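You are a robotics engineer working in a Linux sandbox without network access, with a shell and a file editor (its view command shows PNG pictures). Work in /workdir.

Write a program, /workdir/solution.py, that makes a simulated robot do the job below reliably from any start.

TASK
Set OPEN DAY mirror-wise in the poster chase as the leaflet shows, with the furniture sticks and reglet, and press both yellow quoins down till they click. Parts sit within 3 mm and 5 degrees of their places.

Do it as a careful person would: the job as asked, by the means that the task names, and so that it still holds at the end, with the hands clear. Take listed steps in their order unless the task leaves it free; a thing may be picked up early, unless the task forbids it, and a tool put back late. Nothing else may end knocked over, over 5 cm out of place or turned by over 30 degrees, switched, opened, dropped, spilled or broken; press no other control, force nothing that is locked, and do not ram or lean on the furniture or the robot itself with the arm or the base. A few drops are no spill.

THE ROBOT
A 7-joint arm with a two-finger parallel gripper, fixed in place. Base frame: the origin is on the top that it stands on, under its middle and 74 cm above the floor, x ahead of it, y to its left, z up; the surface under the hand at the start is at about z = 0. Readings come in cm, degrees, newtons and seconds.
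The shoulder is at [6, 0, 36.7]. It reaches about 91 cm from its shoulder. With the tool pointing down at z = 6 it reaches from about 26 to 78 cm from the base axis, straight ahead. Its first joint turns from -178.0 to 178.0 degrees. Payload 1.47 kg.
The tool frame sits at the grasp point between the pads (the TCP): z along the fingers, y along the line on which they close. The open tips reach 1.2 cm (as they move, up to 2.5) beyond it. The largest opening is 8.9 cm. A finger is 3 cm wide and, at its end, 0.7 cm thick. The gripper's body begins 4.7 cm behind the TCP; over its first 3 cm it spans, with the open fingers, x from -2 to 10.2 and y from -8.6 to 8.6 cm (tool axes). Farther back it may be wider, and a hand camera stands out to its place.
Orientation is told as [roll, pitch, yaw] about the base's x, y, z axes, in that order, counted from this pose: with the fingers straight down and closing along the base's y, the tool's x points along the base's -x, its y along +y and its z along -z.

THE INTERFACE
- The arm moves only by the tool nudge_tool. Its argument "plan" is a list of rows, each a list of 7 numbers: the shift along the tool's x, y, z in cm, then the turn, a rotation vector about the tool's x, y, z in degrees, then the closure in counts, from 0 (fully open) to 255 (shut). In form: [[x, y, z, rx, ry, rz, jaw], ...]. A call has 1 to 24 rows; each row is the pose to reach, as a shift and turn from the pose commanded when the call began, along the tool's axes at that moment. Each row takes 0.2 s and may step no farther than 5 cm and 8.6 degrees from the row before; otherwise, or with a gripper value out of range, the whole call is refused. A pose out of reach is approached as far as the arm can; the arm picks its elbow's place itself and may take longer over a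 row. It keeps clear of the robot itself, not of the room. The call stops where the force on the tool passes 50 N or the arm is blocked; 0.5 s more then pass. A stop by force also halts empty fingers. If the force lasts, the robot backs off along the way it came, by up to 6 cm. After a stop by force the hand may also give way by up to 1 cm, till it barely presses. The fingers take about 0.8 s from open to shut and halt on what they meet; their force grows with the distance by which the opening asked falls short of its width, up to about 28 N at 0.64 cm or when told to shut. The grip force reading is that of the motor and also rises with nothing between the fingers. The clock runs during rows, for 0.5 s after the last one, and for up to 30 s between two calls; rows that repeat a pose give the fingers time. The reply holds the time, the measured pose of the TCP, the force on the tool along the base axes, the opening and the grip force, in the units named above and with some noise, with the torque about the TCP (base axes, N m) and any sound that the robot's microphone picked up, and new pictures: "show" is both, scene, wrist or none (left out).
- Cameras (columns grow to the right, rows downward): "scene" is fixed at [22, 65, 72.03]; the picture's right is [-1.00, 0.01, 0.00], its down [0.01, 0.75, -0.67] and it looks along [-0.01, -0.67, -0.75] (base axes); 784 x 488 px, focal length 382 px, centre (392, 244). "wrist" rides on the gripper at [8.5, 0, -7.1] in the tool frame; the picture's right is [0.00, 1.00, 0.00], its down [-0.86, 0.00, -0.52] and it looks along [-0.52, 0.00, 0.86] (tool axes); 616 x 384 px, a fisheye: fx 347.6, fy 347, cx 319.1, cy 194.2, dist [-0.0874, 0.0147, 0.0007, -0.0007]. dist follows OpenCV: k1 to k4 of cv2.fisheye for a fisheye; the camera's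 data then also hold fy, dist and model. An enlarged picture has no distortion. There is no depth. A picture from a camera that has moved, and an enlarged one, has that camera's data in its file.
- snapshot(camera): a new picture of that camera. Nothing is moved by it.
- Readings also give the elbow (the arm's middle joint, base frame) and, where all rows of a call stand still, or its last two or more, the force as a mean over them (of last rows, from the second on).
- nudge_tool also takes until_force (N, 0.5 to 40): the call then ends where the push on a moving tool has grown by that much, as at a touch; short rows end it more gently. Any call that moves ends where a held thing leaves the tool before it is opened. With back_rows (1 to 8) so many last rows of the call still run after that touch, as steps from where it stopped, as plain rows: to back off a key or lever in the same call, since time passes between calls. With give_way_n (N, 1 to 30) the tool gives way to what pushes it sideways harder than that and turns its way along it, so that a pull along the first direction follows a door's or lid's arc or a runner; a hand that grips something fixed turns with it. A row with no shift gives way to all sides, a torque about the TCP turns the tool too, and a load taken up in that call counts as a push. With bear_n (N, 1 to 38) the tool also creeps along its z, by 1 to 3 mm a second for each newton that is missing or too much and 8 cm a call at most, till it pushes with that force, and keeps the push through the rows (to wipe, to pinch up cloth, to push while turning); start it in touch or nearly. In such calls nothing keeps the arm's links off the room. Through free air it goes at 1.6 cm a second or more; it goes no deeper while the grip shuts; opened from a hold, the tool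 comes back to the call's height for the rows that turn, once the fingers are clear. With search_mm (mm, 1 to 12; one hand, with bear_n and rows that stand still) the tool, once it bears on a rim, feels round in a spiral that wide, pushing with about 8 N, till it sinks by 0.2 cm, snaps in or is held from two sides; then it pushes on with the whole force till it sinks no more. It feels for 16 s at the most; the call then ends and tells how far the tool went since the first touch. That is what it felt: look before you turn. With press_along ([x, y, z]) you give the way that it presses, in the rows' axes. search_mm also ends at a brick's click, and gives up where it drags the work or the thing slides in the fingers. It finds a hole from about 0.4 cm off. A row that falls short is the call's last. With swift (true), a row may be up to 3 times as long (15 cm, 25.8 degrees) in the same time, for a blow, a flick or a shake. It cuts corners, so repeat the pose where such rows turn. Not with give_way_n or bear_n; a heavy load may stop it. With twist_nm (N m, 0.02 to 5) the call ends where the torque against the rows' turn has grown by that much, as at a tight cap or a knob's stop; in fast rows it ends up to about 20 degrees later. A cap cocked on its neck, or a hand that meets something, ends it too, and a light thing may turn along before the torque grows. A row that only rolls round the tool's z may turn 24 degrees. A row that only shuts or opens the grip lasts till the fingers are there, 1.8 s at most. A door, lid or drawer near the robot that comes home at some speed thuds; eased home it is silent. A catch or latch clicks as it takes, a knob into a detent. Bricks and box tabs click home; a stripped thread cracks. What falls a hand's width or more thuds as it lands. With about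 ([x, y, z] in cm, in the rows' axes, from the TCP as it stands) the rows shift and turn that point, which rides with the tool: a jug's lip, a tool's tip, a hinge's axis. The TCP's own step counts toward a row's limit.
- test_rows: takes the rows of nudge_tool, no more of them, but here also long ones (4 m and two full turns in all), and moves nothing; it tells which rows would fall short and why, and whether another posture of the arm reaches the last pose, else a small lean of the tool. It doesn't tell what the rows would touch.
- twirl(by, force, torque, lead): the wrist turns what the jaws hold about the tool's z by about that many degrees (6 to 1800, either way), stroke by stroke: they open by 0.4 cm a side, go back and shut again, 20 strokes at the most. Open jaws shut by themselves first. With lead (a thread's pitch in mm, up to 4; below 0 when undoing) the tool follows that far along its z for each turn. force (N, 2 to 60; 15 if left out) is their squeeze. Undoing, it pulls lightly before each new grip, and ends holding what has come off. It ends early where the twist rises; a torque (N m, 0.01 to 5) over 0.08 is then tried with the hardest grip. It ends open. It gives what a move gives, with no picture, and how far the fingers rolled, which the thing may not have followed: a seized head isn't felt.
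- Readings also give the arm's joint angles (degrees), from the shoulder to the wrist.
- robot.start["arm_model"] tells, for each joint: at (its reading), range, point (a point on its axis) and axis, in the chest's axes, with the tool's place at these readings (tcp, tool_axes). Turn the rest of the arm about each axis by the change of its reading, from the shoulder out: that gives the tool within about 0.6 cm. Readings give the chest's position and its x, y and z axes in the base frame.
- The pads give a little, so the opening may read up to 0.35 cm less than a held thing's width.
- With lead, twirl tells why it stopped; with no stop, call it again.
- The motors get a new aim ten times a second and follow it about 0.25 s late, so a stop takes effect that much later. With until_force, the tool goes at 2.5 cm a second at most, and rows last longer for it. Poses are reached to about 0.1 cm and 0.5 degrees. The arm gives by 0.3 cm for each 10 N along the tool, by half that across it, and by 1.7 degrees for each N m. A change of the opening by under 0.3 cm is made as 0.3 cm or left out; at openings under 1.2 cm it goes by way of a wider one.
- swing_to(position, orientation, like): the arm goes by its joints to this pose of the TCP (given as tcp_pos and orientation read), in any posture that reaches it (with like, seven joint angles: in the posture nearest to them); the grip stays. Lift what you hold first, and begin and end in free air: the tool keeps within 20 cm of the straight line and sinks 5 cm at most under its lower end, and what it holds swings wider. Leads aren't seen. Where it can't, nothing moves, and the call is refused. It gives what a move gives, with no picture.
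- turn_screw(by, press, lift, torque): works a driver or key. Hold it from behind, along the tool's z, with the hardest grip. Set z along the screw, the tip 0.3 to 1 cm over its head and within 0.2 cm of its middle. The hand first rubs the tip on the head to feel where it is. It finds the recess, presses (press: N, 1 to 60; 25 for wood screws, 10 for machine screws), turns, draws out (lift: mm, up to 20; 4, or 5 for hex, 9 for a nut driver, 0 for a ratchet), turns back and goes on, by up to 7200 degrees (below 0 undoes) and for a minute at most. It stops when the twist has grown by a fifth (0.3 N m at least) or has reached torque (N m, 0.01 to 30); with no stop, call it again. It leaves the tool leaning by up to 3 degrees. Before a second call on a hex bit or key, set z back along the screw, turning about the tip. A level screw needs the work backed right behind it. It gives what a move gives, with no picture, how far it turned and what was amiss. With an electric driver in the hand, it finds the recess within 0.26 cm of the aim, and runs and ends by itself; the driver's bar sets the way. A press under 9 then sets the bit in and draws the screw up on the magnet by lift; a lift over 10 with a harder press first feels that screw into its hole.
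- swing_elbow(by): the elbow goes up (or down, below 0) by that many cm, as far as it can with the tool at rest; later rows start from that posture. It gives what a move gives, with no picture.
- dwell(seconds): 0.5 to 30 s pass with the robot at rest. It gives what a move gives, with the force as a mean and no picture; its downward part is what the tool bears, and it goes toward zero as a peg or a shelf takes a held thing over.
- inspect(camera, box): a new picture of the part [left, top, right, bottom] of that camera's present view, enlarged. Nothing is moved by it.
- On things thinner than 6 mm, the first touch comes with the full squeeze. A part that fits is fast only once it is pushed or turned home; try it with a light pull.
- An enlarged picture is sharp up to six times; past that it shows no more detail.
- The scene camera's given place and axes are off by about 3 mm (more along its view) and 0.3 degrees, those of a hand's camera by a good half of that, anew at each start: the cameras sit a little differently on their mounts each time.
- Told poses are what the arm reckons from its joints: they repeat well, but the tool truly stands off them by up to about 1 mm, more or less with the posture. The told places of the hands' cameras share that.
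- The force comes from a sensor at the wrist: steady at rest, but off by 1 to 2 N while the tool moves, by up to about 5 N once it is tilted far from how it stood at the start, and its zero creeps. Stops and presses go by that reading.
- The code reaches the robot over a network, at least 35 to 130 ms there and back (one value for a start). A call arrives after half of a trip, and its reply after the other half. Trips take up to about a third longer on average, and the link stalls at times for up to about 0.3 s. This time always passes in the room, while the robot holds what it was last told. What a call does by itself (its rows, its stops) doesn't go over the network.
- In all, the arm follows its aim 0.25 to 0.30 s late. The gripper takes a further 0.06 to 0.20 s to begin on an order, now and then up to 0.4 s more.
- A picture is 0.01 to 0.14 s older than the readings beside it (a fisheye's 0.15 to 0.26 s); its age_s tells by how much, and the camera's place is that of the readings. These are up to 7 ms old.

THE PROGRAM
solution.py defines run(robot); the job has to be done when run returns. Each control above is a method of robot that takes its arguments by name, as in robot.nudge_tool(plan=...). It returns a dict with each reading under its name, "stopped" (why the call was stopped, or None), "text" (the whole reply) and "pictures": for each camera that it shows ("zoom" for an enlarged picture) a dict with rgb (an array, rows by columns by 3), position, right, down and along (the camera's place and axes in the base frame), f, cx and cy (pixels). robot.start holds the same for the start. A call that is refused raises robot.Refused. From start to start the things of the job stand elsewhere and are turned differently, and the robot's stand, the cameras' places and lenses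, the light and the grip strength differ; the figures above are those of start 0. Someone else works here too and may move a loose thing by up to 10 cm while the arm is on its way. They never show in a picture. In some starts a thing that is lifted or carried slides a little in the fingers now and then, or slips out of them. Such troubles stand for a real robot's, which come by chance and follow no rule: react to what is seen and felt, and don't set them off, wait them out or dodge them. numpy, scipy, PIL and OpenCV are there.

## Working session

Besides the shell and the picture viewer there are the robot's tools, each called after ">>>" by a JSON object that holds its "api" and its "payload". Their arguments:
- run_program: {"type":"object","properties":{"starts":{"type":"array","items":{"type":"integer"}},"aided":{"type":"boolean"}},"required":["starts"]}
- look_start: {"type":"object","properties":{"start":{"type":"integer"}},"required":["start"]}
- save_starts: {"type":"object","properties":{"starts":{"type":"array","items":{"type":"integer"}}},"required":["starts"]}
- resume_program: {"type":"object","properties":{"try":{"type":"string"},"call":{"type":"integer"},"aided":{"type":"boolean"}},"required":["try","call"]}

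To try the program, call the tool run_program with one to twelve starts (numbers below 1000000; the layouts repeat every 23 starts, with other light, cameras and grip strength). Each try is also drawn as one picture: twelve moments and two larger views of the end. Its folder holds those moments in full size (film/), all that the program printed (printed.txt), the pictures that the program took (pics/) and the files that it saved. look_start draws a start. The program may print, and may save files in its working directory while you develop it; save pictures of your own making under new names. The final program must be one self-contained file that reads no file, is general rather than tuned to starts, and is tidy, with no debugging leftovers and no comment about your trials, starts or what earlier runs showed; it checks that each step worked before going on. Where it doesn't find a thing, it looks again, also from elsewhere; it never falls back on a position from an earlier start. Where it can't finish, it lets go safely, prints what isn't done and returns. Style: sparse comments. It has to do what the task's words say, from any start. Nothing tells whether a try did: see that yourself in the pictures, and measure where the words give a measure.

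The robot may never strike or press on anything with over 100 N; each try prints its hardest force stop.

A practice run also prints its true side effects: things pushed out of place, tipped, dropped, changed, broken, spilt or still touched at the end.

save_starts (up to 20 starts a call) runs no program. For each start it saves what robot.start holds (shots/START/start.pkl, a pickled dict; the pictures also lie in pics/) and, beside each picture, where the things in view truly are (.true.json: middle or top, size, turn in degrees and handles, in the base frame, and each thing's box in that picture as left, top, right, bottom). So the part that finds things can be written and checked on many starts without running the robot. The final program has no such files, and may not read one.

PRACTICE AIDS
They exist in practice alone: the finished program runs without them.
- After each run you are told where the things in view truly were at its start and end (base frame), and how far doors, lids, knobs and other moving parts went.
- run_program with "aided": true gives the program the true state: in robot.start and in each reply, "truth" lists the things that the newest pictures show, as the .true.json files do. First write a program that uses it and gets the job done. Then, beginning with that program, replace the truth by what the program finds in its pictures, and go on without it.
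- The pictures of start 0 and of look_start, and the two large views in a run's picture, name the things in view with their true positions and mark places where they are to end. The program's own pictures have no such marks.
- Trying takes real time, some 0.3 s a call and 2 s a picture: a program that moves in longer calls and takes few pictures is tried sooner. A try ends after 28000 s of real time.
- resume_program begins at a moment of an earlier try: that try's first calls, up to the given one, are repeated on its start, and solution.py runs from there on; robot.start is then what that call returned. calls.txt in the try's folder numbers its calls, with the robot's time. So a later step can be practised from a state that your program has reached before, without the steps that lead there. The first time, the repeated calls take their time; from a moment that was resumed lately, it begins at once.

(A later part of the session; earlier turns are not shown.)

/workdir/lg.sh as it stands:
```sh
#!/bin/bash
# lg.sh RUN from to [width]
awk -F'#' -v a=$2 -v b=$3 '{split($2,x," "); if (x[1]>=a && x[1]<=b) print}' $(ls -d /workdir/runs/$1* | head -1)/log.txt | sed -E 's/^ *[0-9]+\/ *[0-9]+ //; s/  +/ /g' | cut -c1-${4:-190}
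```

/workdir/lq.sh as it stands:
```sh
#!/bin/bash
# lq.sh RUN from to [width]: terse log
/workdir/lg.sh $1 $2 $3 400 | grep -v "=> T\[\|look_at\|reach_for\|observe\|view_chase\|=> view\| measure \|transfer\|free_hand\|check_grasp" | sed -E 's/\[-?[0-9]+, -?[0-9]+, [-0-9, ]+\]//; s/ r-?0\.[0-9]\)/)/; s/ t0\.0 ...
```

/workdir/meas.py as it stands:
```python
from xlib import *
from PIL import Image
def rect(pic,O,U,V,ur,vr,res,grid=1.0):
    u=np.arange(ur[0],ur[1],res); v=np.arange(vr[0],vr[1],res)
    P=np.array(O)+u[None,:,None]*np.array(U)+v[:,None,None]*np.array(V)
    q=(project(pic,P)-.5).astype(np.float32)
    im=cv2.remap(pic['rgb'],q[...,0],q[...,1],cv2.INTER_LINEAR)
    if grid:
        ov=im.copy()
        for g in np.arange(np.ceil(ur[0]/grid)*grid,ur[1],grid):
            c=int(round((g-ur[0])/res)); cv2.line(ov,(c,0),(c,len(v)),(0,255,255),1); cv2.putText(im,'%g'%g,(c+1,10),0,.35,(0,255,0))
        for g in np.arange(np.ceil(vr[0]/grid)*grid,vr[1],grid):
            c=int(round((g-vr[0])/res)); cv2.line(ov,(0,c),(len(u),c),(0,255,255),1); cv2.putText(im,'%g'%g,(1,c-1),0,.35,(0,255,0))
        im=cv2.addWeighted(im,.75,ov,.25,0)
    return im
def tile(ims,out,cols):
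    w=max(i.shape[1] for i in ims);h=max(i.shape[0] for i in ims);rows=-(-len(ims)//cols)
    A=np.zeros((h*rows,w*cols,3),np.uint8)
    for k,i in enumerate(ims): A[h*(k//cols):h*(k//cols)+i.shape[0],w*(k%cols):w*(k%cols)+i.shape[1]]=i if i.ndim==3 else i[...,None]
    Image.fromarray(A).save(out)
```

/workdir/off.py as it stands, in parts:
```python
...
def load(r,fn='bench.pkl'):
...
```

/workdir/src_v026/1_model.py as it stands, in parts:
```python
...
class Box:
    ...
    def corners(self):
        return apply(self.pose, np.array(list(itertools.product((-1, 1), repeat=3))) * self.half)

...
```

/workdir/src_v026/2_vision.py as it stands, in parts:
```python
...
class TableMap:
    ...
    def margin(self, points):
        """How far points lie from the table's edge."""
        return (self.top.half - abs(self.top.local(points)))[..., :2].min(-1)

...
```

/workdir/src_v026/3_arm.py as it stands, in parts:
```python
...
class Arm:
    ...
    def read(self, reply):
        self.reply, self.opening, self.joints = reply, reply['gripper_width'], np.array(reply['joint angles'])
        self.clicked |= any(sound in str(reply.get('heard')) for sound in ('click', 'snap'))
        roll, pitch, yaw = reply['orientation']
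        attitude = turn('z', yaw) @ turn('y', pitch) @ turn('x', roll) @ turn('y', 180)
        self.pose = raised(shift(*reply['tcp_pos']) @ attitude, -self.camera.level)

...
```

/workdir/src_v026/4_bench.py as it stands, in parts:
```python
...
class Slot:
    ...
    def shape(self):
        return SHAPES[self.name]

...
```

>>> {"api": "run_program", "payload": {"starts": [16,62,48,52,55,56,61,63,65,66]}}

```text
start 16: the program ran to its end; ended at 847 s after 578 calls; force stops 0; side effects: none; picture: runs/028_start16/film.png
truly, at the start (base frame, cm): poster chase middle [47.9, -12.9, 1.0], turned 131.0 degrees; letter o block middle [61.7, -50.8, 1.2], turned 73.0 degrees; letter p block middle [77.5, -42.3, 1.2], turned 107.0 degrees; letter e block middle [67.5, -34.6, 1.2], turned 75.0 degrees; letter n block middle [37.0, -29.2, 1.2], turned -121.0 degrees; letter d block middle [50.2, -43.8, 1.2], turned -82.0 degrees; letter a block middle [66.8, -9.7, 1.2], turned 141.0 degrees; letter y block middle [56.1, -34.5, 1.2], turned 125.0 degrees; short furniture stick middle [43.5, 7.8, 0.8], turned 44.0 degrees; short furniture stick middle [23.5, 12.7, 0.8], turned 154.0 degrees; thin reglet middle [26.2, -0.9, 0.8], turned 136.0 degrees; long furniture stick middle [20.4, -11.7, 0.8], turned 53.0 degrees; long quoin middle [32.6, 14.7, 0.6], turned -164.0 degrees; short quoin middle [52.8, 5.3, 0.6], turned -97.0 degrees
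truly, at the end (base frame, cm): poster chase middle [47.9, -12.9, 1.0], turned 131.0 degrees; letter o block middle [42.9, -12.8, 1.6], turned 131.0 degrees; letter p block middle [45.2, -15.4, 1.6], turned 131.0 degrees; letter e block middle [47.2, -17.8, 1.6], turned 131.0 degrees; letter n block middle [49.3, -20.2, 1.6], turned -49.0 degrees; letter d block middle [47.6, -9.1, 1.6], turned 131.0 degrees; letter a block middle [50.5, -12.5, 1.6], turned 131.0 degrees; letter y block middle [53.5, -16.0, 1.6], turned 131.0 degrees; short furniture stick middle [43.5, -18.6, 1.2], turned -49.0 degrees; short furniture stick middle [53.2, -10.4, 1.2], turned 131.0 degrees; thin reglet middle [48.3, -14.6, 1.2], turned 131.0 degrees; long furniture stick middle [44.0, -8.4, 1.2], turned 41.0 degrees; long quoin middle [54.4, -9.4, 1.5], turned 131.0 degrees; short quoin middle [43.0, -7.2, 1.5], turned 130.0 degrees; letter b block middle [52.3, -29.8, 1.2], turned 139.0 degrees; letter v block middle [76.3, -28.9, 1.2], turned 137.0 degrees
stopped in row 5: the held thing left the tool; the commanded pose is now the measured one; looking again
OPEN DAY is set and locked
done 13/13, clock 847, real 842, calls 578

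start 62: the program ran to its end; ended at 854 s after 567 calls; force stops 0; side effects: none; picture: runs/028_start62/film.png
truly, at the start (base frame, cm): poster chase middle [47.9, -12.9, 1.0], turned 131.0 degrees; letter o block middle [61.7, -50.8, 1.2], turned 73.0 degrees; letter p block middle [77.5, -42.3, 1.2], turned 107.0 degrees; letter e block middle [67.5, -34.6, 1.2], turned 75.0 degrees; letter n block middle [37.0, -29.2, 1.2], turned -121.0 degrees; letter d block middle [50.2, -43.8, 1.2], turned -82.0 degrees; letter a block middle [66.8, -9.7, 1.2], turned 141.0 degrees; letter y block middle [56.1, -34.5, 1.2], turned 125.0 degrees; short furniture stick middle [43.5, 7.8, 0.8], turned 44.0 degrees; short furniture stick middle [23.5, 12.7, 0.8], turned 154.0 degrees; thin reglet middle [26.2, -0.9, 0.8], turned 136.0 degrees; long furniture stick middle [20.4, -11.7, 0.8], turned 53.0 degrees; long quoin middle [32.6, 14.7, 0.6], turned -164.0 degrees; short quoin middle [52.8, 5.3, 0.6], turned -97.0 degrees; letter b block middle [52.3, -29.8, 1.2], turned 139.0 degrees; letter v block middle [76.3, -28.9, 1.2], turned 137.0 degrees
truly, at the end (base frame, cm): poster chase middle [47.9, -12.9, 1.0], turned 131.0 degrees; letter o block middle [42.9, -12.8, 1.6], turned 131.0 degrees; letter p block middle [45.2, -15.4, 1.6], turned 131.0 degrees; letter e block middle [47.2, -17.8, 1.6], turned 131.0 degrees; letter n block middle [49.3, -20.2, 1.6], turned -49.0 degrees; letter d block middle [47.6, -9.1, 1.6], turned 131.0 degrees; letter a block middle [50.5, -12.5, 1.6], turned 131.0 degrees; letter y block middle [53.5, -16.0, 1.6], turned 131.0 degrees; short furniture stick middle [43.5, -18.6, 1.2], turned -49.0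 degrees; short furniture stick middle [53.2, -10.4, 1.2], turned 130.0 degrees; thin reglet middle [48.3, -14.6, 1.2], turned 131.0 degrees; long furniture stick middle [44.0, -8.3, 1.2], turned 41.0 degrees; long quoin middle [54.4, -9.4, 1.5], turned 131.0 degrees; short quoin middle [43.0, -7.2, 1.5], turned 131.0 degrees; letter b block middle [52.3, -29.8, 1.2], turned 139.0 degrees; letter v block middle [76.3, -28.9, 1.2], turned 137.0 degrees
the P is not where it was; looking again
OPEN DAY is set and locked
done 13/13, clock 854, real 830, calls 567

start 48: the program ran to its end; ended at 776 s after 548 calls; force stops 0; side effects: none; picture: runs/028_start48/film.png
truly, at the start (base frame, cm): poster chase middle [39.4, -19.8, 1.0], turned 135.0 degrees; letter o block middle [56.4, -26.2, 1.2], turned -19.0 degrees; letter p block middle [56.0, -47.8, 1.2], turned 62.0 degrees; letter e block middle [74.5, -42.3, 1.2], turned 54.0 degrees; letter n block middle [52.8, -9.5, 1.2], turned -3.0 degrees; letter d block middle [23.9, -30.0, 1.2], turned -56.0 degrees; letter a block middle [42.8, -56.6, 1.2], turned -55.0 degrees; letter y block middle [41.1, -43.6, 1.2], turned -21.0 degrees; short furniture stick middle [20.0, 10.8, 0.8], turned -167.0 degrees; short furniture stick middle [25.0, -2.1, 0.8], turned 22.0 degrees; thin reglet middle [11.6, -18.2, 0.8], turned 118.0 degrees; long furniture stick middle [19.0, -11.6, 0.8], turned 129.0 degrees; long quoin middle [34.0, 6.3, 0.6], turned -169.0 degrees; short quoin middle [42.7, -4.1, 0.6], turned -146.0 degrees
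truly, at the end (base frame, cm): poster chase middle [39.4, -19.8, 1.0], turned 135.0 degrees; letter o block middle [34.4, -20.1, 1.6], turned -45.0 degrees; letter p block middle [36.9, -22.5, 1.6], turned 135.0 degrees; letter e block middle [39.1, -24.7, 1.6], turned 135.0 degrees; letter n block middle [41.4, -27.0, 1.6], turned -45.0 degrees; letter d block middle [38.7, -16.0, 1.6], turned 135.0 degrees; letter a block middle [41.9, -19.2, 1.6], turned 135.0 degrees; letter y block middle [45.2, -22.4, 1.6], turned 135.0 degrees; short furniture stick middle [35.5, -25.9, 1.2], turned 135.0 degrees; short furniture stick middle [44.3, -16.9, 1.2], turned -45.0 degrees; thin reglet middle [39.9, -21.4, 1.2], turned 135.0 degrees; long furniture stick middle [34.7, -15.7, 2.0], turned -135.0 degrees; long quoin middle [34.0, 6.3, 0.6], turned -169.0 degrees; short quoin middle [42.7, -4.1, 0.6], turned -146.0 degrees; letter b block middle [45.2, -36.8, 1.2], turned 139.0 degrees; leaflet middle [11.8, -40.6, 13.3], turned 140.0 degrees
truly, parts that move: proof press carriage slides from 0 (shut) to 600 (open) mm: 0 at the start, 0 to 0 on the way, 0 at the end
no clear way for the arm; looking again
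stopped in row 6: the held thing left the tool; the commanded pose is now the measured one; looking again
the side stick does not go home; looking again
there is no way to get at the long stick; looking again
the side stick does not go home; looking again
there is no way to get at the long stick; looking again
the side stick does not go home; looking again
not done: side stick, long quoin, short quoin
too many troubles
done 10/13, clock 776, real 763, calls 548

start 52: the program ran to its end; ended at 927 s after 612 calls; force stops 0; side effects: none; picture: runs/028_start52/film.png
truly, at the start (base frame, cm): poster chase middle [46.7, 14.7, 1.0], turned -177.0 degrees; letter o block middle [68.1, 27.7, 1.2], turned -87.0 degrees; letter p block middle [86.9, 13.7, 1.2], turned -73.0 degrees; letter e block middle [64.7, 14.5, 1.2], turned -57.0 degrees; letter n block middle [66.0, -12.7, 1.2], turned -36.0 degrees; letter d block middle [44.7, 30.4, 1.2], turned -3.0 degrees; letter a block middle [78.7, 5.4, 1.2], turned 82.0 degrees; letter y block middle [64.1, -4.1, 1.2], turned -179.0 degrees; short furniture stick middle [29.0, -6.0, 0.8], turned -172.0 degrees; short furniture stick middle [22.7, 10.5, 0.8], turned -125.0 degrees; thin reglet middle [30.4, 23.3, 0.8], turned -87.0 degrees; long furniture stick middle [12.5, 28.0, 0.8], turned -178.0 degrees; long quoin middle [45.2, -1.4, 0.6], turned 142.0 degrees; short quoin middle [22.0, 21.0, 0.6], turned 105.0 degrees; leaflet middle [37.1, -21.1, 13.3], turned -175.0 degrees; letter b block middle [63.0, 5.9, 1.2], turned -176.0 degrees
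truly, at the end (base frame, cm): poster chase middle [46.7, 14.7, 1.0], turned -177.0 degrees; letter o block middle [43.6, 10.9, 1.6], turned -177.0 degrees; letter p block middle [47.1, 11.0, 1.6], turned -177.0 degrees; letter e block middle [50.1, 11.2, 1.6], turned -177.0 degrees; letter n block middle [53.4, 11.4, 1.6], turned 3.0 degrees; letter d block middle [43.5, 16.8, 1.6], turned -177.0 degrees; letter a block middle [48.0, 17.0, 1.6], turned -177.0 degrees; letter y block middle [52.6, 17.3, 1.6], turned -177.0 degrees; short furniture stick middle [48.0, 20.4, 1.2], turned -177.0 degrees; short furniture stick middle [48.6, 7.8, 1.2], turned -177.0 degrees; thin reglet middle [48.3, 14.1, 1.2], turned -177.0 degrees; long furniture stick middle [40.7, 14.5, 1.2], turned -87.0 degrees; long quoin middle [47.8, 22.0, 1.5], turned 3.0 degrees; short quoin middle [39.2, 14.3, 1.5], turned -177.0 degrees; letter b block middle [63.0, 5.9, 1.2], turned -176.0 degrees; leaflet middle [37.1, -21.1, 13.3], turned -175.0 degrees
truly, parts that move: proof press carriage slides from 0 (shut) to 600 (open) mm: 0 at the start, 0 to 0 on the way, 0 at the end; proof press roller turns from 0 (shut) to 360 (open) degrees: 0 at the start, 0 to 0 on the way, 0 at the end
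the N is not where it was; looking again
OPEN DAY is set and locked
done 13/13, clock 927, real 864, calls 612

start 55: the program ran to its end; ended at 769 s after 530 calls; force stops 0; side effects: none; picture: runs/028_start55/film.png
truly, at the start (base frame, cm): poster chase middle [49.0, 4.9, 1.0], turned 89.0 degrees; letter o block middle [42.4, 22.2, 1.2], turned 95.0 degrees; letter p block middle [65.1, -2.9, 1.2], turned -147.0 degrees; letter e block middle [72.7, 13.8, 1.2], turned 109.0 degrees; letter n block middle [74.9, 4.6, 1.2], turned 75.0 degrees; letter d block middle [85.5, 12.3, 1.2], turned 140.0 degrees; letter a block middle [68.9, 32.3, 1.2], turned 92.0 degrees; letter y block middle [49.2, 34.3, 1.2], turned 158.0 degrees; short furniture stick middle [26.5, 24.7, 0.8], turned 110.0 degrees; short furniture stick middle [34.2, 20.8, 0.8], turned -76.0 degrees; thin reglet middle [21.5, 13.6, 0.8], turned -174.0 degrees; long furniture stick middle [29.0, 2.9, 0.8], turned -101.0 degrees; long quoin middle [57.7, 21.1, 0.6], turned -86.0 degrees; short quoin middle [13.8, 29.0, 0.6], turned -61.0 degrees; letter b block middle [63.0, 10.9, 1.2], turned -176.0 degrees
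truly, at the end (base frame, cm): poster chase middle [49.0, 4.9, 1.0], turned 89.0 degrees; letter o block middle [45.3, 8.2, 1.6], turned 89.0 degrees; letter p block middle [45.3, 4.8, 1.6], turned 89.0 degrees; letter e block middle [45.3, 1.7, 1.6], turned 89.0 degrees; letter n block middle [45.2, -1.5, 1.6], turned -91.0 degrees; letter d block middle [51.3, 7.9, 1.6], turned 89.0 degrees; letter a block middle [51.2, 3.5, 1.6], turned 89.0 degrees; letter y block middle [51.1, -1.2, 1.6], turned 89.0 degrees; short furniture stick middle [41.9, 3.4, 1.2], turned 89.0 degrees; short furniture stick middle [54.6, 3.3, 1.2], turned -91.0 degrees; thin reglet middle [48.2, 3.4, 1.2], turned -91.0 degrees; long furniture stick middle [49.1, 10.9, 1.2], turned 179.0 degrees; long quoin middle [56.2, 3.3, 1.5], turned 89.0 degrees; short quoin middle [49.1, 12.4, 1.5], turned 90.0 degrees; letter b block middle [63.0, 10.9, 1.2], turned -176.0 degrees; leaflet middle [46.7, -18.2, 13.3], turned 179.0 degrees
truly, parts that move: proof press carriage slides from 0 (shut) to 600 (open) mm: 0 at the start, 0 to 0 on the way, 0 at the end; proof press roller turns from 0 (shut) to 360 (open) degrees: 0 at the start, 0 to 0 on the way, 0 at the end
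OPEN DAY is set and locked
done 13/13, clock 768, real 746, calls 530

start 56: the program ran to its end; ended at 894 s after 588 calls; force stops 0; side effects: none; picture: runs/028_start56/film.png
truly, at the start (base frame, cm): poster chase middle [46.0, 19.0, 1.0], turned -180.0 degrees; letter o block middle [54.9, 35.1, 1.2], turned -63.0 degrees; letter p block middle [85.8, 13.4, 1.2], turned -19.0 degrees; letter e block middle [75.1, 14.8, 1.2], turned 66.0 degrees; letter n block middle [72.9, 3.7, 1.2], turned -163.0 degrees; letter d block middle [61.8, 27.6, 1.2], turned 27.0 degrees; letter a block middle [40.5, 34.6, 1.2], turned 85.0 degrees; letter y block middle [66.2, 20.5, 1.2], turned 87.0 degrees; short furniture stick middle [24.4, 35.2, 0.8], turned 175.0 degrees; short furniture stick middle [41.2, -1.2, 0.8], turned 136.0 degrees; thin reglet middle [27.2, 6.2, 0.8], turned -47.0 degrees; long quoin middle [9.9, 29.4, 0.6], turned 136.0 degrees; short quoin middle [22.2, 20.2, 0.6], turned -30.0 degrees; letter b block middle [63.0, 10.9, 1.2], turned -176.0 degrees; leaflet middle [52.1, -18.2, 13.3], turned -179.0 degrees; letter v block middle [79.4, 28.5, 1.2], turned -178.0 degrees
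truly, at the end (base frame, cm): poster chase middle [46.0, 19.0, 1.0], turned -180.0 degrees; letter o block middle [42.7, 15.3, 1.6], turned 180.0 degrees; letter p block middle [46.2, 15.3, 1.6], turned 180.0 degrees; letter e block middle [49.2, 15.3, 1.6], turned 180.0 degrees; letter n block middle [52.5, 15.3, 1.6], turned 180.0 degrees; letter d block middle [43.0, 21.2, 1.6], turned 180.0 degrees; letter a block middle [47.4, 21.2, 1.6], turned 180.0 degrees; letter y block middle [52.0, 21.2, 1.6], turned 180.0 degrees; short furniture stick middle [47.6, 24.6, 1.2], turned 180.0 degrees; short furniture stick middle [47.6, 12.0, 1.2], turned 180.0 degrees; thin reglet middle [47.6, 18.3, 1.2], turned 0.0 degrees; long furniture stick middle [40.0, 19.0, 1.2], turned -90.0 degrees; long quoin middle [47.5, 26.2, 1.5], turned 0.0 degrees; short quoin middle [38.5, 19.0, 1.5], turned -179.0 degrees; letter b block middle [63.0, 10.9, 1.2], turned -176.0 degrees; leaflet middle [52.1, -18.2, 13.3], turned -179.0 degrees
truly, parts that move: proof press carriage slides from 0 (shut) to 600 (open) mm: 0 at the start, 0 to 0 on the way, 0 at the end; proof press roller turns from 0 (shut) to 360 (open) degrees: 0 at the start, 0 to 0 on the way, 0 at the end
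the held thing left the tool; the commanded pose is now the measured one; looking again
stopped in row 4: the held thing left the tool; the commanded pose is now the measured one; looking again
OPEN DAY is set and locked
done 13/13, clock 894, real 854, calls 588

start 61: the program ran to its end; ended at 877 s after 600 calls; force stops 0; side effects: none; picture: runs/028_start61/film.png
truly, at the start (base frame, cm): poster chase middle [41.1, -34.2, 1.0], turned -44.0 degrees; letter o block middle [19.1, -5.5, 1.2], turned 89.0 degrees; letter p block middle [21.2, -32.3, 1.2], turned -84.0 degrees; letter e block middle [33.7, 1.2, 1.2], turned 169.0 degrees; letter n block middle [27.5, 13.4, 1.2], turned -89.0 degrees; letter d block middle [15.2, -19.2, 1.2], turned 15.0 degrees; letter a block middle [22.3, -14.8, 1.2], turned 77.0 degrees; letter y block middle [40.0, -5.0, 1.2], turned -101.0 degrees; short furniture stick middle [62.8, -55.8, 0.8], turned -60.0 degrees; short furniture stick middle [51.1, -22.8, 0.8], turned 147.0 degrees; thin reglet middle [37.8, -52.9, 0.8], turned -56.0 degrees; long furniture stick middle [67.5, -44.3, 0.8], turned 76.0 degrees; long quoin middle [29.8, -43.7, 0.6], turned 59.0 degrees; short quoin middle [60.1, -38.1, 0.6], turned 51.0 degrees; letter v block middle [8.6, -13.5, 1.2], turned -43.0 degrees
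truly, at the end (base frame, cm): poster chase middle [41.1, -34.2, 1.0], turned -44.0 degrees; letter o block middle [46.1, -33.9, 1.6], turned -44.0 degrees; letter p block middle [43.6, -31.4, 1.6], turned -44.0 degrees; letter e block middle [41.4, -29.3, 1.6], turned -44.0 degrees; letter n block middle [39.1, -27.0, 1.6], turned -44.0 degrees; letter d block middle [41.8, -38.0, 1.6], turned -44.0 degrees; letter a block middle [38.6, -34.8, 1.6], turned -44.0 degrees; letter y block middle [35.3, -31.6, 1.6], turned -44.0 degrees; short furniture stick middle [36.1, -37.1, 1.2], turned -44.0 degrees; short furniture stick middle [45.0, -28.1, 1.2], turned 136.0 degrees; thin reglet middle [40.5, -32.6, 1.2], turned -44.0 degrees; long furniture stick middle [45.4, -38.4, 1.2], turned 46.0 degrees; long quoin middle [35.0, -38.3, 1.5], turned 136.0 degrees; short quoin middle [46.5, -39.5, 1.5], turned 136.0 degrees; letter b block middle [32.6, -12.7, 1.2], turned -41.0 degrees; leaflet middle [62.6, -5.5, 13.3], turned -45.0 degrees
OPEN DAY is set and locked
done 13/13, clock 877, real 844, calls 600

start 63: the program ran to its end; ended at 807 s after 561 calls; force stops 0; side effects: none; picture: runs/028_start63/film.png
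truly, at the start (base frame, cm): poster chase middle [33.2, 31.8, 1.0], turned -135.0 degrees; letter o block middle [53.1, 53.1, 1.2], turned -108.0 degrees; letter p block middle [60.9, 44.3, 1.2], turned 156.0 degrees; letter e block middle [56.9, 64.7, 1.2], turned -60.0 degrees; letter n block middle [34.6, 57.1, 1.2], turned -60.0 degrees; letter d block middle [73.7, 39.3, 1.2], turned -173.0 degrees; letter a block middle [29.5, 49.4, 1.2], turned 59.0 degrees; letter y block middle [39.9, 52.2, 1.2], turned 144.0 degrees; short furniture stick middle [15.2, 31.6, 0.8], turned 132.0 degrees; short furniture stick middle [20.6, 40.2, 0.8], turned -140.0 degrees; thin reglet middle [16.8, 8.7, 0.8], turned -135.0 degrees; long furniture stick middle [44.3, 19.2, 0.8], turned -161.0 degrees; long quoin middle [30.0, 15.1, 0.6], turned -43.0 degrees; short quoin middle [7.4, 24.0, 0.6], turned -171.0 degrees; leaflet middle [59.3, 7.6, 13.3], turned -138.0 degrees; letter b block middle [51.0, 38.1, 1.2], turned -131.0 degrees
truly, at the end (base frame, cm): poster chase middle [33.2, 31.8, 1.0], turned -135.0 degrees; letter o block middle [33.5, 26.9, 1.6], turned -135.0 degrees; letter p block middle [36.0, 29.3, 1.6], turned -135.0 degrees; letter e block middle [38.1, 31.5, 1.6], turned -135.0 degrees; letter n block middle [40.4, 33.8, 1.6], turned -135.0 degrees; letter d block middle [29.4, 31.2, 1.6], turned -135.0 degrees; letter a block middle [32.6, 34.4, 1.6], turned -135.0 degrees; letter y block middle [35.9, 37.6, 1.6], turned -135.0 degrees; short furniture stick middle [30.4, 36.8, 1.2], turned 45.0 degrees; short furniture stick middle [39.3, 27.9, 1.2], turned -135.0 degrees; thin reglet middle [34.8, 32.4, 1.2], turned -135.0 degrees; long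 furniture stick middle [28.9, 27.6, 1.2], turned -45.0 degrees; long quoin middle [29.2, 38.0, 1.5], turned 45.0 degrees; short quoin middle [27.9, 26.5, 1.5], turned -135.0 degrees; letter b block middle [51.0, 38.1, 1.2], turned -131.0 degrees; leaflet middle [59.3, 7.6, 13.3], turned -138.0 degrees
truly, parts that move: proof press carriage slides from 0 (shut) to 600 (open) mm: 0 at the start, 0 to 0 on the way, 0 at the end; proof press roller turns from 0 (shut) to 360 (open) degrees: 0 at the start, 0 to 0 on the way, 0 at the end; proof press bearing slides from 0 (shut) to 8 (open) mm: -0 at the start, -0 to -0 on the way, -0 at the end
OPEN DAY is set and locked
done 13/13, clock 807, real 794, calls 561

start 65: the program ran to its end; ended at 1013 s after 630 calls; force stops 0; side effects: none; picture: runs/028_start65/film.png
truly, at the start (base frame, cm): poster chase middle [42.4, 13.5, 1.0], turned 180.0 degrees; letter o block middle [67.7, 30.5, 1.2], turned 137.0 degrees; letter p block middle [64.0, 2.9, 1.2], turned 27.0 degrees; letter e block middle [42.3, 29.7, 1.2], turned 158.0 degrees; letter n block middle [67.6, 11.3, 1.2], turned -52.0 degrees; letter d block middle [56.1, -3.3, 1.2], turned 96.0 degrees; letter a block middle [81.0, 9.2, 1.2], turned 120.0 degrees; letter y block middle [58.0, 23.2, 1.2], turned -41.0 degrees; short furniture stick middle [30.7, 27.9, 0.8], turned -171.0 degrees; short furniture stick middle [43.4, -5.0, 0.8], turned 32.0 degrees; thin reglet middle [16.9, 10.3, 0.8], turned -122.0 degrees; long furniture stick middle [8.0, 24.2, 0.8], turned -179.0 degrees; long quoin middle [18.6, 31.0, 0.6], turned 7.0 degrees; short quoin middle [27.3, -1.4, 0.6], turned -24.0 degrees; leaflet middle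 [43.7, -21.8, 13.3], turned -178.0 degrees; letter b block middle [58.0, 5.9, 1.2], turned -176.0 degrees
truly, at the end (base frame, cm): poster chase middle [42.4, 13.5, 1.0], turned 180.0 degrees; letter o block middle [39.0, 9.8, 1.6], turned 180.0 degrees; letter p block middle [42.5, 9.8, 1.6], turned 180.0 degrees; letter e block middle [45.6, 9.8, 1.6], turned 180.0 degrees; letter n block middle [48.8, 9.7, 1.6], turned 0.0 degrees; letter d block middle [39.3, 15.7, 1.6], turned 180.0 degrees; letter a block middle [43.8, 15.7, 1.6], turned 180.0 degrees; letter y block middle [48.4, 15.7, 1.6], turned 180.0 degrees; short furniture stick middle [43.9, 19.0, 1.2], turned 180.0 degrees; short furniture stick middle [43.8, 6.4, 1.2], turned 0.0 degrees; thin reglet middle [43.8, 12.7, 1.2], turned 180.0 degrees; long furniture stick middle [36.3, 13.5, 1.2], turned 90.0 degrees; long quoin middle [43.9, 20.7, 1.5], turned 0.0 degrees; short quoin middle [34.8, 13.5, 1.5], turned 0.0 degrees; letter b block middle [58.0, 5.9, 1.2], turned -176.0 degrees; leaflet middle [43.7, -21.8, 13.3], turned -178.0 degrees
truly, parts that move: proof press carriage slides from 0 (shut) to 600 (open) mm: 0 at the start, 0 to 0 on the way, 0 at the end; proof press roller turns from 0 (shut) to 360 (open) degrees: 0 at the start, 0 to 0 on the way, 0 at the end
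OPEN DAY is set and locked
done 13/13, clock 1013, real 956, calls 630

start 66: the program ran to its end; ended at 1201 s after 859 calls; force stops 0; side effects: fo foot on the floor; picture: runs/028_start66/film.png
truly, at the start (base frame, cm): poster chase middle [47.2, 8.5, 1.0], turned 175.0 degrees; letter o block middle [84.7, -6.3, 1.2], turned 117.0 degrees; letter p block middle [57.1, -7.9, 1.2], turned 130.0 degrees; letter e block middle [89.0, 1.3, 1.2], turned -141.0 degrees; letter n block middle [73.4, 10.4, 1.2], turned 47.0 degrees; letter d block middle [71.2, -5.5, 1.2], turned -32.0 degrees; letter a block middle [67.0, 20.3, 1.2], turned -44.0 degrees; letter y block middle [49.4, -11.5, 1.2], turned -88.0 degrees; short furniture stick middle [16.6, 13.3, 0.8], turned 62.0 degrees; short furniture stick middle [27.6, 22.8, 0.8], turned -4.0 degrees; thin reglet middle [27.9, 12.3, 0.8], turned 121.0 degrees; long furniture stick middle [22.9, -5.9, 0.8], turned -70.0 degrees; long quoin middle [33.0, -6.5, 0.6], turned -146.0 degrees; short quoin middle [52.9, 23.3, 0.6], turned 127.0 degrees
truly, at the end (base frame, cm): poster chase middle [47.2, 8.5, 1.0], turned 175.0 degrees; letter o block middle [43.6, 5.1, 1.6], turned 175.0 degrees; letter p block middle [47.1, 4.8, 1.6], turned 175.0 degrees; letter e block middle [50.1, 4.6, 1.6], turned 175.0 degrees; letter n block middle [53.3, 4.3, 1.6], turned -5.0 degrees; letter d block middle [44.3, 11.0, 1.6], turned 175.0 degrees; letter a block middle [48.8, 10.6, 1.6], turned 175.0 degrees; letter y block middle [53.4, 10.3, 1.6], turned 175.0 degrees; short furniture stick middle [48.1, 1.4, 1.2], turned -5.0 degrees; thin reglet middle [48.6, 7.7, 1.2], turned 175.0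 degrees; long furniture stick middle [22.9, -5.9, 0.8], turned -70.0 degrees; long quoin middle [33.0, -6.5, 0.6], turned -146.0 degrees; short quoin middle [52.9, 23.3, 0.6], turned 127.0 degrees; letter b block middle [63.0, 0.9, 1.2], turned -176.0 degrees; leaflet middle [47.8, -26.8, 13.3], turned -179.0 degrees; letter v block middle [79.4, 18.5, 1.2], turned -178.0 degrees
truly, parts that move: proof press carriage slides from 0 (shut) to 600 (open) mm: 0 at the start, 0 to 0 on the way, 0 at the end; proof press roller turns from 0 (shut) to 360 (open) degrees: 0 at the start, 0 to 0 on the way, 0 at the end
stopped in row 4: the held thing left the tool; the commanded pose is now the measured one; looking again
no loose short stick is to be seen; looking again
no loose short stick is to be seen; looking again
no loose short stick is to be seen; looking again
no loose short stick is to be seen; looking again
no loose short stick is to be seen; looking again
not done: foot stick, side stick, long quoin, short quoin
too many troubles
done 9/13, clock 1201, real 1229, calls 859
```

```bash
cd /workdir; grep -n "TROUBLE" runs/028_start48/log.txt | cut -c1-140; N=$(grep "TROUBLE.*left the tool" runs/028_start48/log.txt | sed -E 's/.*#([0-9]+).*/\1/'); ./lq.sh 028_start48 $((N-9)) $((N+22)) 190
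```

```text
112:   100/ 137 #58          !! TROUBLE no clear way for the arm
851:   675/ 656 #476        !! TROUBLE stopped in row 6: the held thing left the tool; the commanded pose is now the measured one
889:   701/ 686 #492      !! TROUBLE the side stick does not go home
946:   714/ 700 #502          !! TROUBLE there is no room to take the long stick
948:   714/ 701 #502        !! TROUBLE there is no way to get at the long stick
1005:   732/ 718 #515      !! TROUBLE the side stick does not go home
1054:   741/ 729 #523          !! TROUBLE there is no room to take the long stick
1056:   741/ 729 #523        !! TROUBLE there is no way to get at the long stick
1113:   760/ 746 #536      !! TROUBLE the side stick does not go home
1162:   769/ 757 #544          !! TROUBLE there is no room to take the long stick
1164:   769/ 758 #544        !! TROUBLE there is no way to get at the long stick
#467 . nudge 2 H(53.83,-48.01,6.57 h44.7) w 3.4  
#468 . nudge 8 6.0 H(53.91,-48.01,3.67 h44.8) w 3.4  
#469 . nudge 1 H(53.90,-48.00,3.63 h44.8) w 1.6  
#470 . nudge 4 H(53.89,-48.01,8.09 h44.7) w 1.6  
#470 insert side stick
#471 . swing 0 H(44.95,-34.15,9.64 h44.8 l-2.1) w 1.6  
#472 . swing 0 H(34.64,-15.50,8.10 h45.5 l-3.1) w 1.6  
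#473 fit [-0.05 -0.04 -0. 0. -0. 0.01] 0.64
#474 inhand view101 0.96 [-0.03 0.01 -0.03 -0. 0.04 0.17] 0.96 [-0.03 0.02 0.07 -0. 0.8 0.15]
#475 . nudge 2 H(34.62,-15.46,7.01 h45.4 l-3.2) w 1.6  
#476 . nudge 7 5.0 H(34.67,-15.51,5.85 h45.1 l-3.2) w 0.0  stopped in row 6: the held thing left the tool; the commanded pose is now the measured one 
#476 !! TROUBLE stopped in row 6: the held thing left the tool; the commanded pose is now the measured one
#476 recover 
#477 . dwell 0 H(34.72,-15.51,5.87 h45.0 l-3.2) w 0.0  
#477 find_chase 
#478 . swing 0 H(39.42,-19.83,15.06 h-30.7) w 0.0  
#479 . nudge 1 H(39.42,-19.75,14.99 h-30.8) w 8.88  
#480 fit [ 0.02 0.05 -0. -0. 0. -0.04] 0.63
#480 study long stick [ 34.67 -15.51 5.85] 9
#481 . swing 0 H(33.20,-14.50,17.87 h-28.4 l10.1) w 8.88  
#483 . swing 0 H(39.70,-18.07,17.02 h-28.4 l-15.2) w 8.88  
#484 locate [view103 view104] long stick [ 34.67 -15.51 5.85] 9
#484 locate => [0.78 long stickP(34.30,-15.64,1.92 y-135.6 t5.0)]
#484 look_round [ 34.67 -15.51 5.85]
#485 . swing 0 H(44.95,-20.87,25.03 h-28.5 l-15.1) w 8.88  
#486 advance 
#486 push_home long stickP(34.30,-15.64,1.92 y-135.6 t5.0) side stick
#486 inspect long stickP(34.30,-15.64,1.92 y-135.6 t5.0) side stick
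#487 . swing 0 H(35.05,-16.08,16.86 h-28.5) w 8.88  
#488 recognise view106 [ 34.3 -15.64 1.92] => [[0.86 long stick P(34.27,-15.25,1.20 y42.2)]]
#488 inspect => [ 0.02 -0.79 -0. 0.02 -0. -3.16]
#488 push long stickP(34.51,-15.01,1.20 y42.2) side stick False
#489 . swing 0 H(31.91,-12.46,6.81 h45.4) w 8.88  
#490 . nudge 1 H(31.95,-12.49,6.81 h45.3) w 4.24  
#491 . nudge 11 5.0 H(32.06,-12.51,4.39 h45.3) w 4.24  stopped in row 11: F 
#492 . nudge 2 H(31.98,-12.49,8.32 h45.3) w 4.24  
#492 push => False
#492 !! TROUBLE the side stick does not go home
#492 recover 
#493 . dwell 0 H(31.99,-12.50,8.32 h45.3) w 4.24  
#493 find_chase 
#494 . swing 0 H(39.35,-19.82,14.97 h-30.8) w 4.24  
#495 . nudge 1 H(39.35,-19.83,14.98 h-30.8) w 8.88  
#496 fit [-0.01 0.01 -0. 0. 0. 0.02] 0.63
#496 look_round [ 31.98 -12.49 8.32]
#497 . swing 0 H(42.56,-17.34,25.10 h-25.8 l-14.8) w 8.88  
#498 review 
#498 misplaced 0.24
#498 find_chase -45
```

```bash
cd /workdir && N=$(grep "TROUBLE.*left the tool" runs/028_start66/log.txt | sed -E 's/.*#([0-9]+).*/\1/'); ./lq.sh 028_start66 $((N-9)) $((N+8)) 210
```

```text
#365 fit [ 0.02 0.03 -0. 0. -0. 0.05] 0.78
#365 recognise view82 [48.12 1.37 1.2 ] => [[0.91 short stick P(48.16,1.31,1.20 y175.4)]]
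#365 recognise view82 [53.33 4.31 1.55] => [[0.82 N P(53.32,4.27,1.55 y175.5)]]
#365 recognise view82 [50.09 4.57 1.55] => [[0.78 E P(50.07,4.57,1.55 y175.3)] [0.47 E P(51.05,4.44,1.55 y-4.8)]]
#365 recognise view82 [47.05 4.82 1.55] => [[0.73 P P(47.02,4.83,1.55 y175.0)] [0.24 P P(47.04,5.76,1.55 y-4.6)]]
#365 recognise view82 [43.61 5.1 1.55] => [[0.87 O P(43.53,5.09,1.55 y175.1)]]
#365 recognise view82 [48.63 7.65 1.2 ] => [[0.31 reglet P(48.33,8.10,1.20 y174.0)]]
#365 recognise view82 [53.36 10.22 1.55] => [[0.85 Y P(53.37,10.30,1.55 y175.3)] [0.43 Y P(53.30,10.50,1.55 y30.2)]]
#365 recognise view82 [48.77 10.6 1.55] => [[0.90 A P(48.75,10.67,1.55 y175.2)] [0.45 A P(48.68,10.47,1.55 y-45.4)]]
#365 recognise view82 [44.34 10.96 1.55] => [[0.94 D P(44.21,11.02,1.55 y176.5)] [0.51 D P(44.11,11.16,1.55 y-0.9)]]
#365 misplaced => []
#365 advance 
#365 pick short stickP(27.47,22.86,0.80 y176.2) foot stick
#366 . swing 0 H(28.89,22.78,12.60 h-4.0) w 8.88  
#367 . nudge 1 H(28.94,22.76,12.62 h-3.9) w 5.47  
#367 sight short stickP(27.47,22.86,0.80 y176.2)
#368 recognise view83 [27.47 22.86 0.8 ] => [[0.92 short stick P(27.58,22.77,0.80 y176.2)] [0.74 long stick P(28.65,22.72,0.80 y176.2)]]
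#369 . nudge 3 H(27.55,22.73,6.58 h-3.9) w 5.47  
#369 sight short stickP(27.58,22.77,0.80 y176.2)
#370 recognise view84 [27.58 22.77 0.8 ] => [[0.93 short stick P(27.60,22.81,0.80 y176.2)] [0.73 long stick P(27.88,22.80,0.80 y176.5)]]
#371 . nudge 2 H(27.63,22.85,6.60 h-3.9) w 3.4  
#372 . nudge 8 6.0 H(27.63,22.81,3.61 h-3.9) w 3.36  
#373 . nudge 1 H(27.63,22.82,3.60 h-3.9) w 1.61  
#374 . nudge 4 H(27.56,22.80,8.12 h-3.9) w 0.0  stopped in row 4: the held thing left the tool; the commanded pose is now the measured one 
#374 !! TROUBLE stopped in row 4: the held thing left the tool; the commanded pose is now the measured one
#374 recover 
#375 . dwell 0 H(27.58,22.81,8.10 h-3.9) w 0.0  {'heard': 'thud'}
#375 study short stick [27.56 22.8 8.14] 9
#376 . swing 0 H(25.69,22.74,17.78 h1.5 l10.2) w 0.0  
#377 . nudge 1 H(25.58,22.70,17.75 h1.5 l10.1) w 8.88  
#379 . swing 0 H(32.91,22.88,16.98 h1.6 l-15.1) w 8.88  
#380 locate [view85 view86] short stick [27.56 22.8 8.14] 9
#380 locate => [0.00 None]
#380 look_round [27.56 22.8 8.14]
#381 . swing 0 H(38.87,23.09,24.98 h1.5 l-14.9) w 8.88  
#382 advance 
#382 study short stick [27.58 22.81 5.31] 9
```

```bash
cd /workdir && python3 off.py 028_start66 0.8 83 84 85 87 && cp my/a.png my/b.png && python3 off.py 028_start48 0.8 103 104 106 && python3 - <<'EOF'
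import cv2,numpy as np
a,b=cv2.imread('/workdir/my/b.png'),cv2.imread('/workdir/my/a.png')
w=max(a.shape[1],b.shape[1]); p=lambda x: np.pad(x,((0,0),(0,w-x.shape[1]),(0,0)))
cv2.imwrite('/workdir/my/c.png',np.vstack([p(a),p(b)]))
EOF
python3 - <<'EOF'
exec(open('/workdir/off.py').read().split("if __name__")[0])
c=load('028_start66'); t=c.bench.table
print(t.top.corners()[::2], t.margin(np.array([[27.6,22.8,0]])))
EOF
cat drops.py; python3 drops.py 02
```

```text
[[-11.62 -38.82   0.  ]
 [-11.02  29.38   0.  ]
 [103.24 -39.82   0.  ]
 [103.84  28.38   0.  ]] [6.24]
import glob,re,sys,pickle,numpy as np
for d in sorted(sum([glob.glob(f'/workdir/runs/{p}*') for p in sys.argv[1:]],[])):
    L=open(d+'/log.txt').read().split('\n')
    ch=pickle.load(open(d+'/bench.pkl','rb'))['chase'][:2,3]
    pick=None;what='';tp=0
    for l in L:
        m=re.search(r' pick (.*?)[PH]\(',l)
        if m: what=m.group(1)
        m=re.search(r'^ *(\d+)/.* \. (nudge|swing) (\d+) .*?H\(([-\d.]+),([-\d.]+),([-\d.]+)',l)
        if m:
            p=np.array(m.groups()[3:],float)
            if m.group(3)=='1': pick=p; tp=int(m.group(1))
            if 'left the tool' in l: print(d[-11:],what,m.group(2),'dt',int(m.group(1))-tp,'from pick %.1f up %.1f'%(np.linalg.norm((p-pick)[:2]),p[2]-pick[2]),'to chase %.0f'%np.linalg.norm(p[:2]-ch))
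023_start32 => T[ swing dt 3 from pick 34.4 up 4.4 to chase 5
023_start32 D nudge dt 1 from pick 0.1 up 4.4 to chase 20
023_start32 => T[ swing dt 5 from pick 15.3 up 4.4 to chase 7
023_start42 A nudge dt 2 from pick 0.0 up 4.5 to chase 20
023_start42 => T[ swing dt 3 from pick 20.1 up 5.3 to chase 12
023_start43 => T[ swing dt 3 from pick 14.3 up 4.5 to chase 12
026_start13 N nudge dt 1 from pick 0.1 up 4.4 to chase 26
026_start13 O nudge dt 2 from pick 0.0 up 4.5 to chase 20
026_start18 => T[ swing dt 4 from pick 11.4 up 5.4 to chase 20
027_start37 => T[ swing dt 3 from pick 1.8 up 4.6 to chase 22
027_start37 Y nudge dt 1 from pick 0.1 up 4.5 to chase 24
027_start45 short stick nudge dt 2 from pick 0.0 up 4.6 to chase 18
027_start45 => T[ swing dt 3 from pick 22.7 up 4.4 to chase 5
027_start45 => T[ nudge dt 10 from pick 4.5 up 1.8 to chase 23
027_start45 => T[ swing dt 2 from pick 7.4 up 4.5 to chase 19
027_start46 => T[ swing dt 3 from pick 19.6 up 4.5 to chase 9
027_start47 => T[ swing dt 4 from pick 7.6 up 5.4 to chase 18
027_start50 => T[ swing dt 3 from pick 18.3 up 4.7 to chase 12
027_start50 => T[ swing dt 3 from pick 15.5 up 4.6 to chase 8
027_start50 => T[ swing dt 3 from pick 7.9 up 6.0 to chase 28
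028_start16 N nudge dt 2 from pick 0.1 up 4.5 to chase 19
028_start48 => T[ nudge dt 7 from pick 37.8 up 2.2 to chase 6
028_start56 => T[ swing dt 2 from pick 5.6 up 4.5 to chase 16
028_start56 A nudge dt 2 from pick 0.1 up 4.5 to chase 17
028_start66 short stick nudge dt 2 from pick 0.1 up 4.5 to chase 24
```

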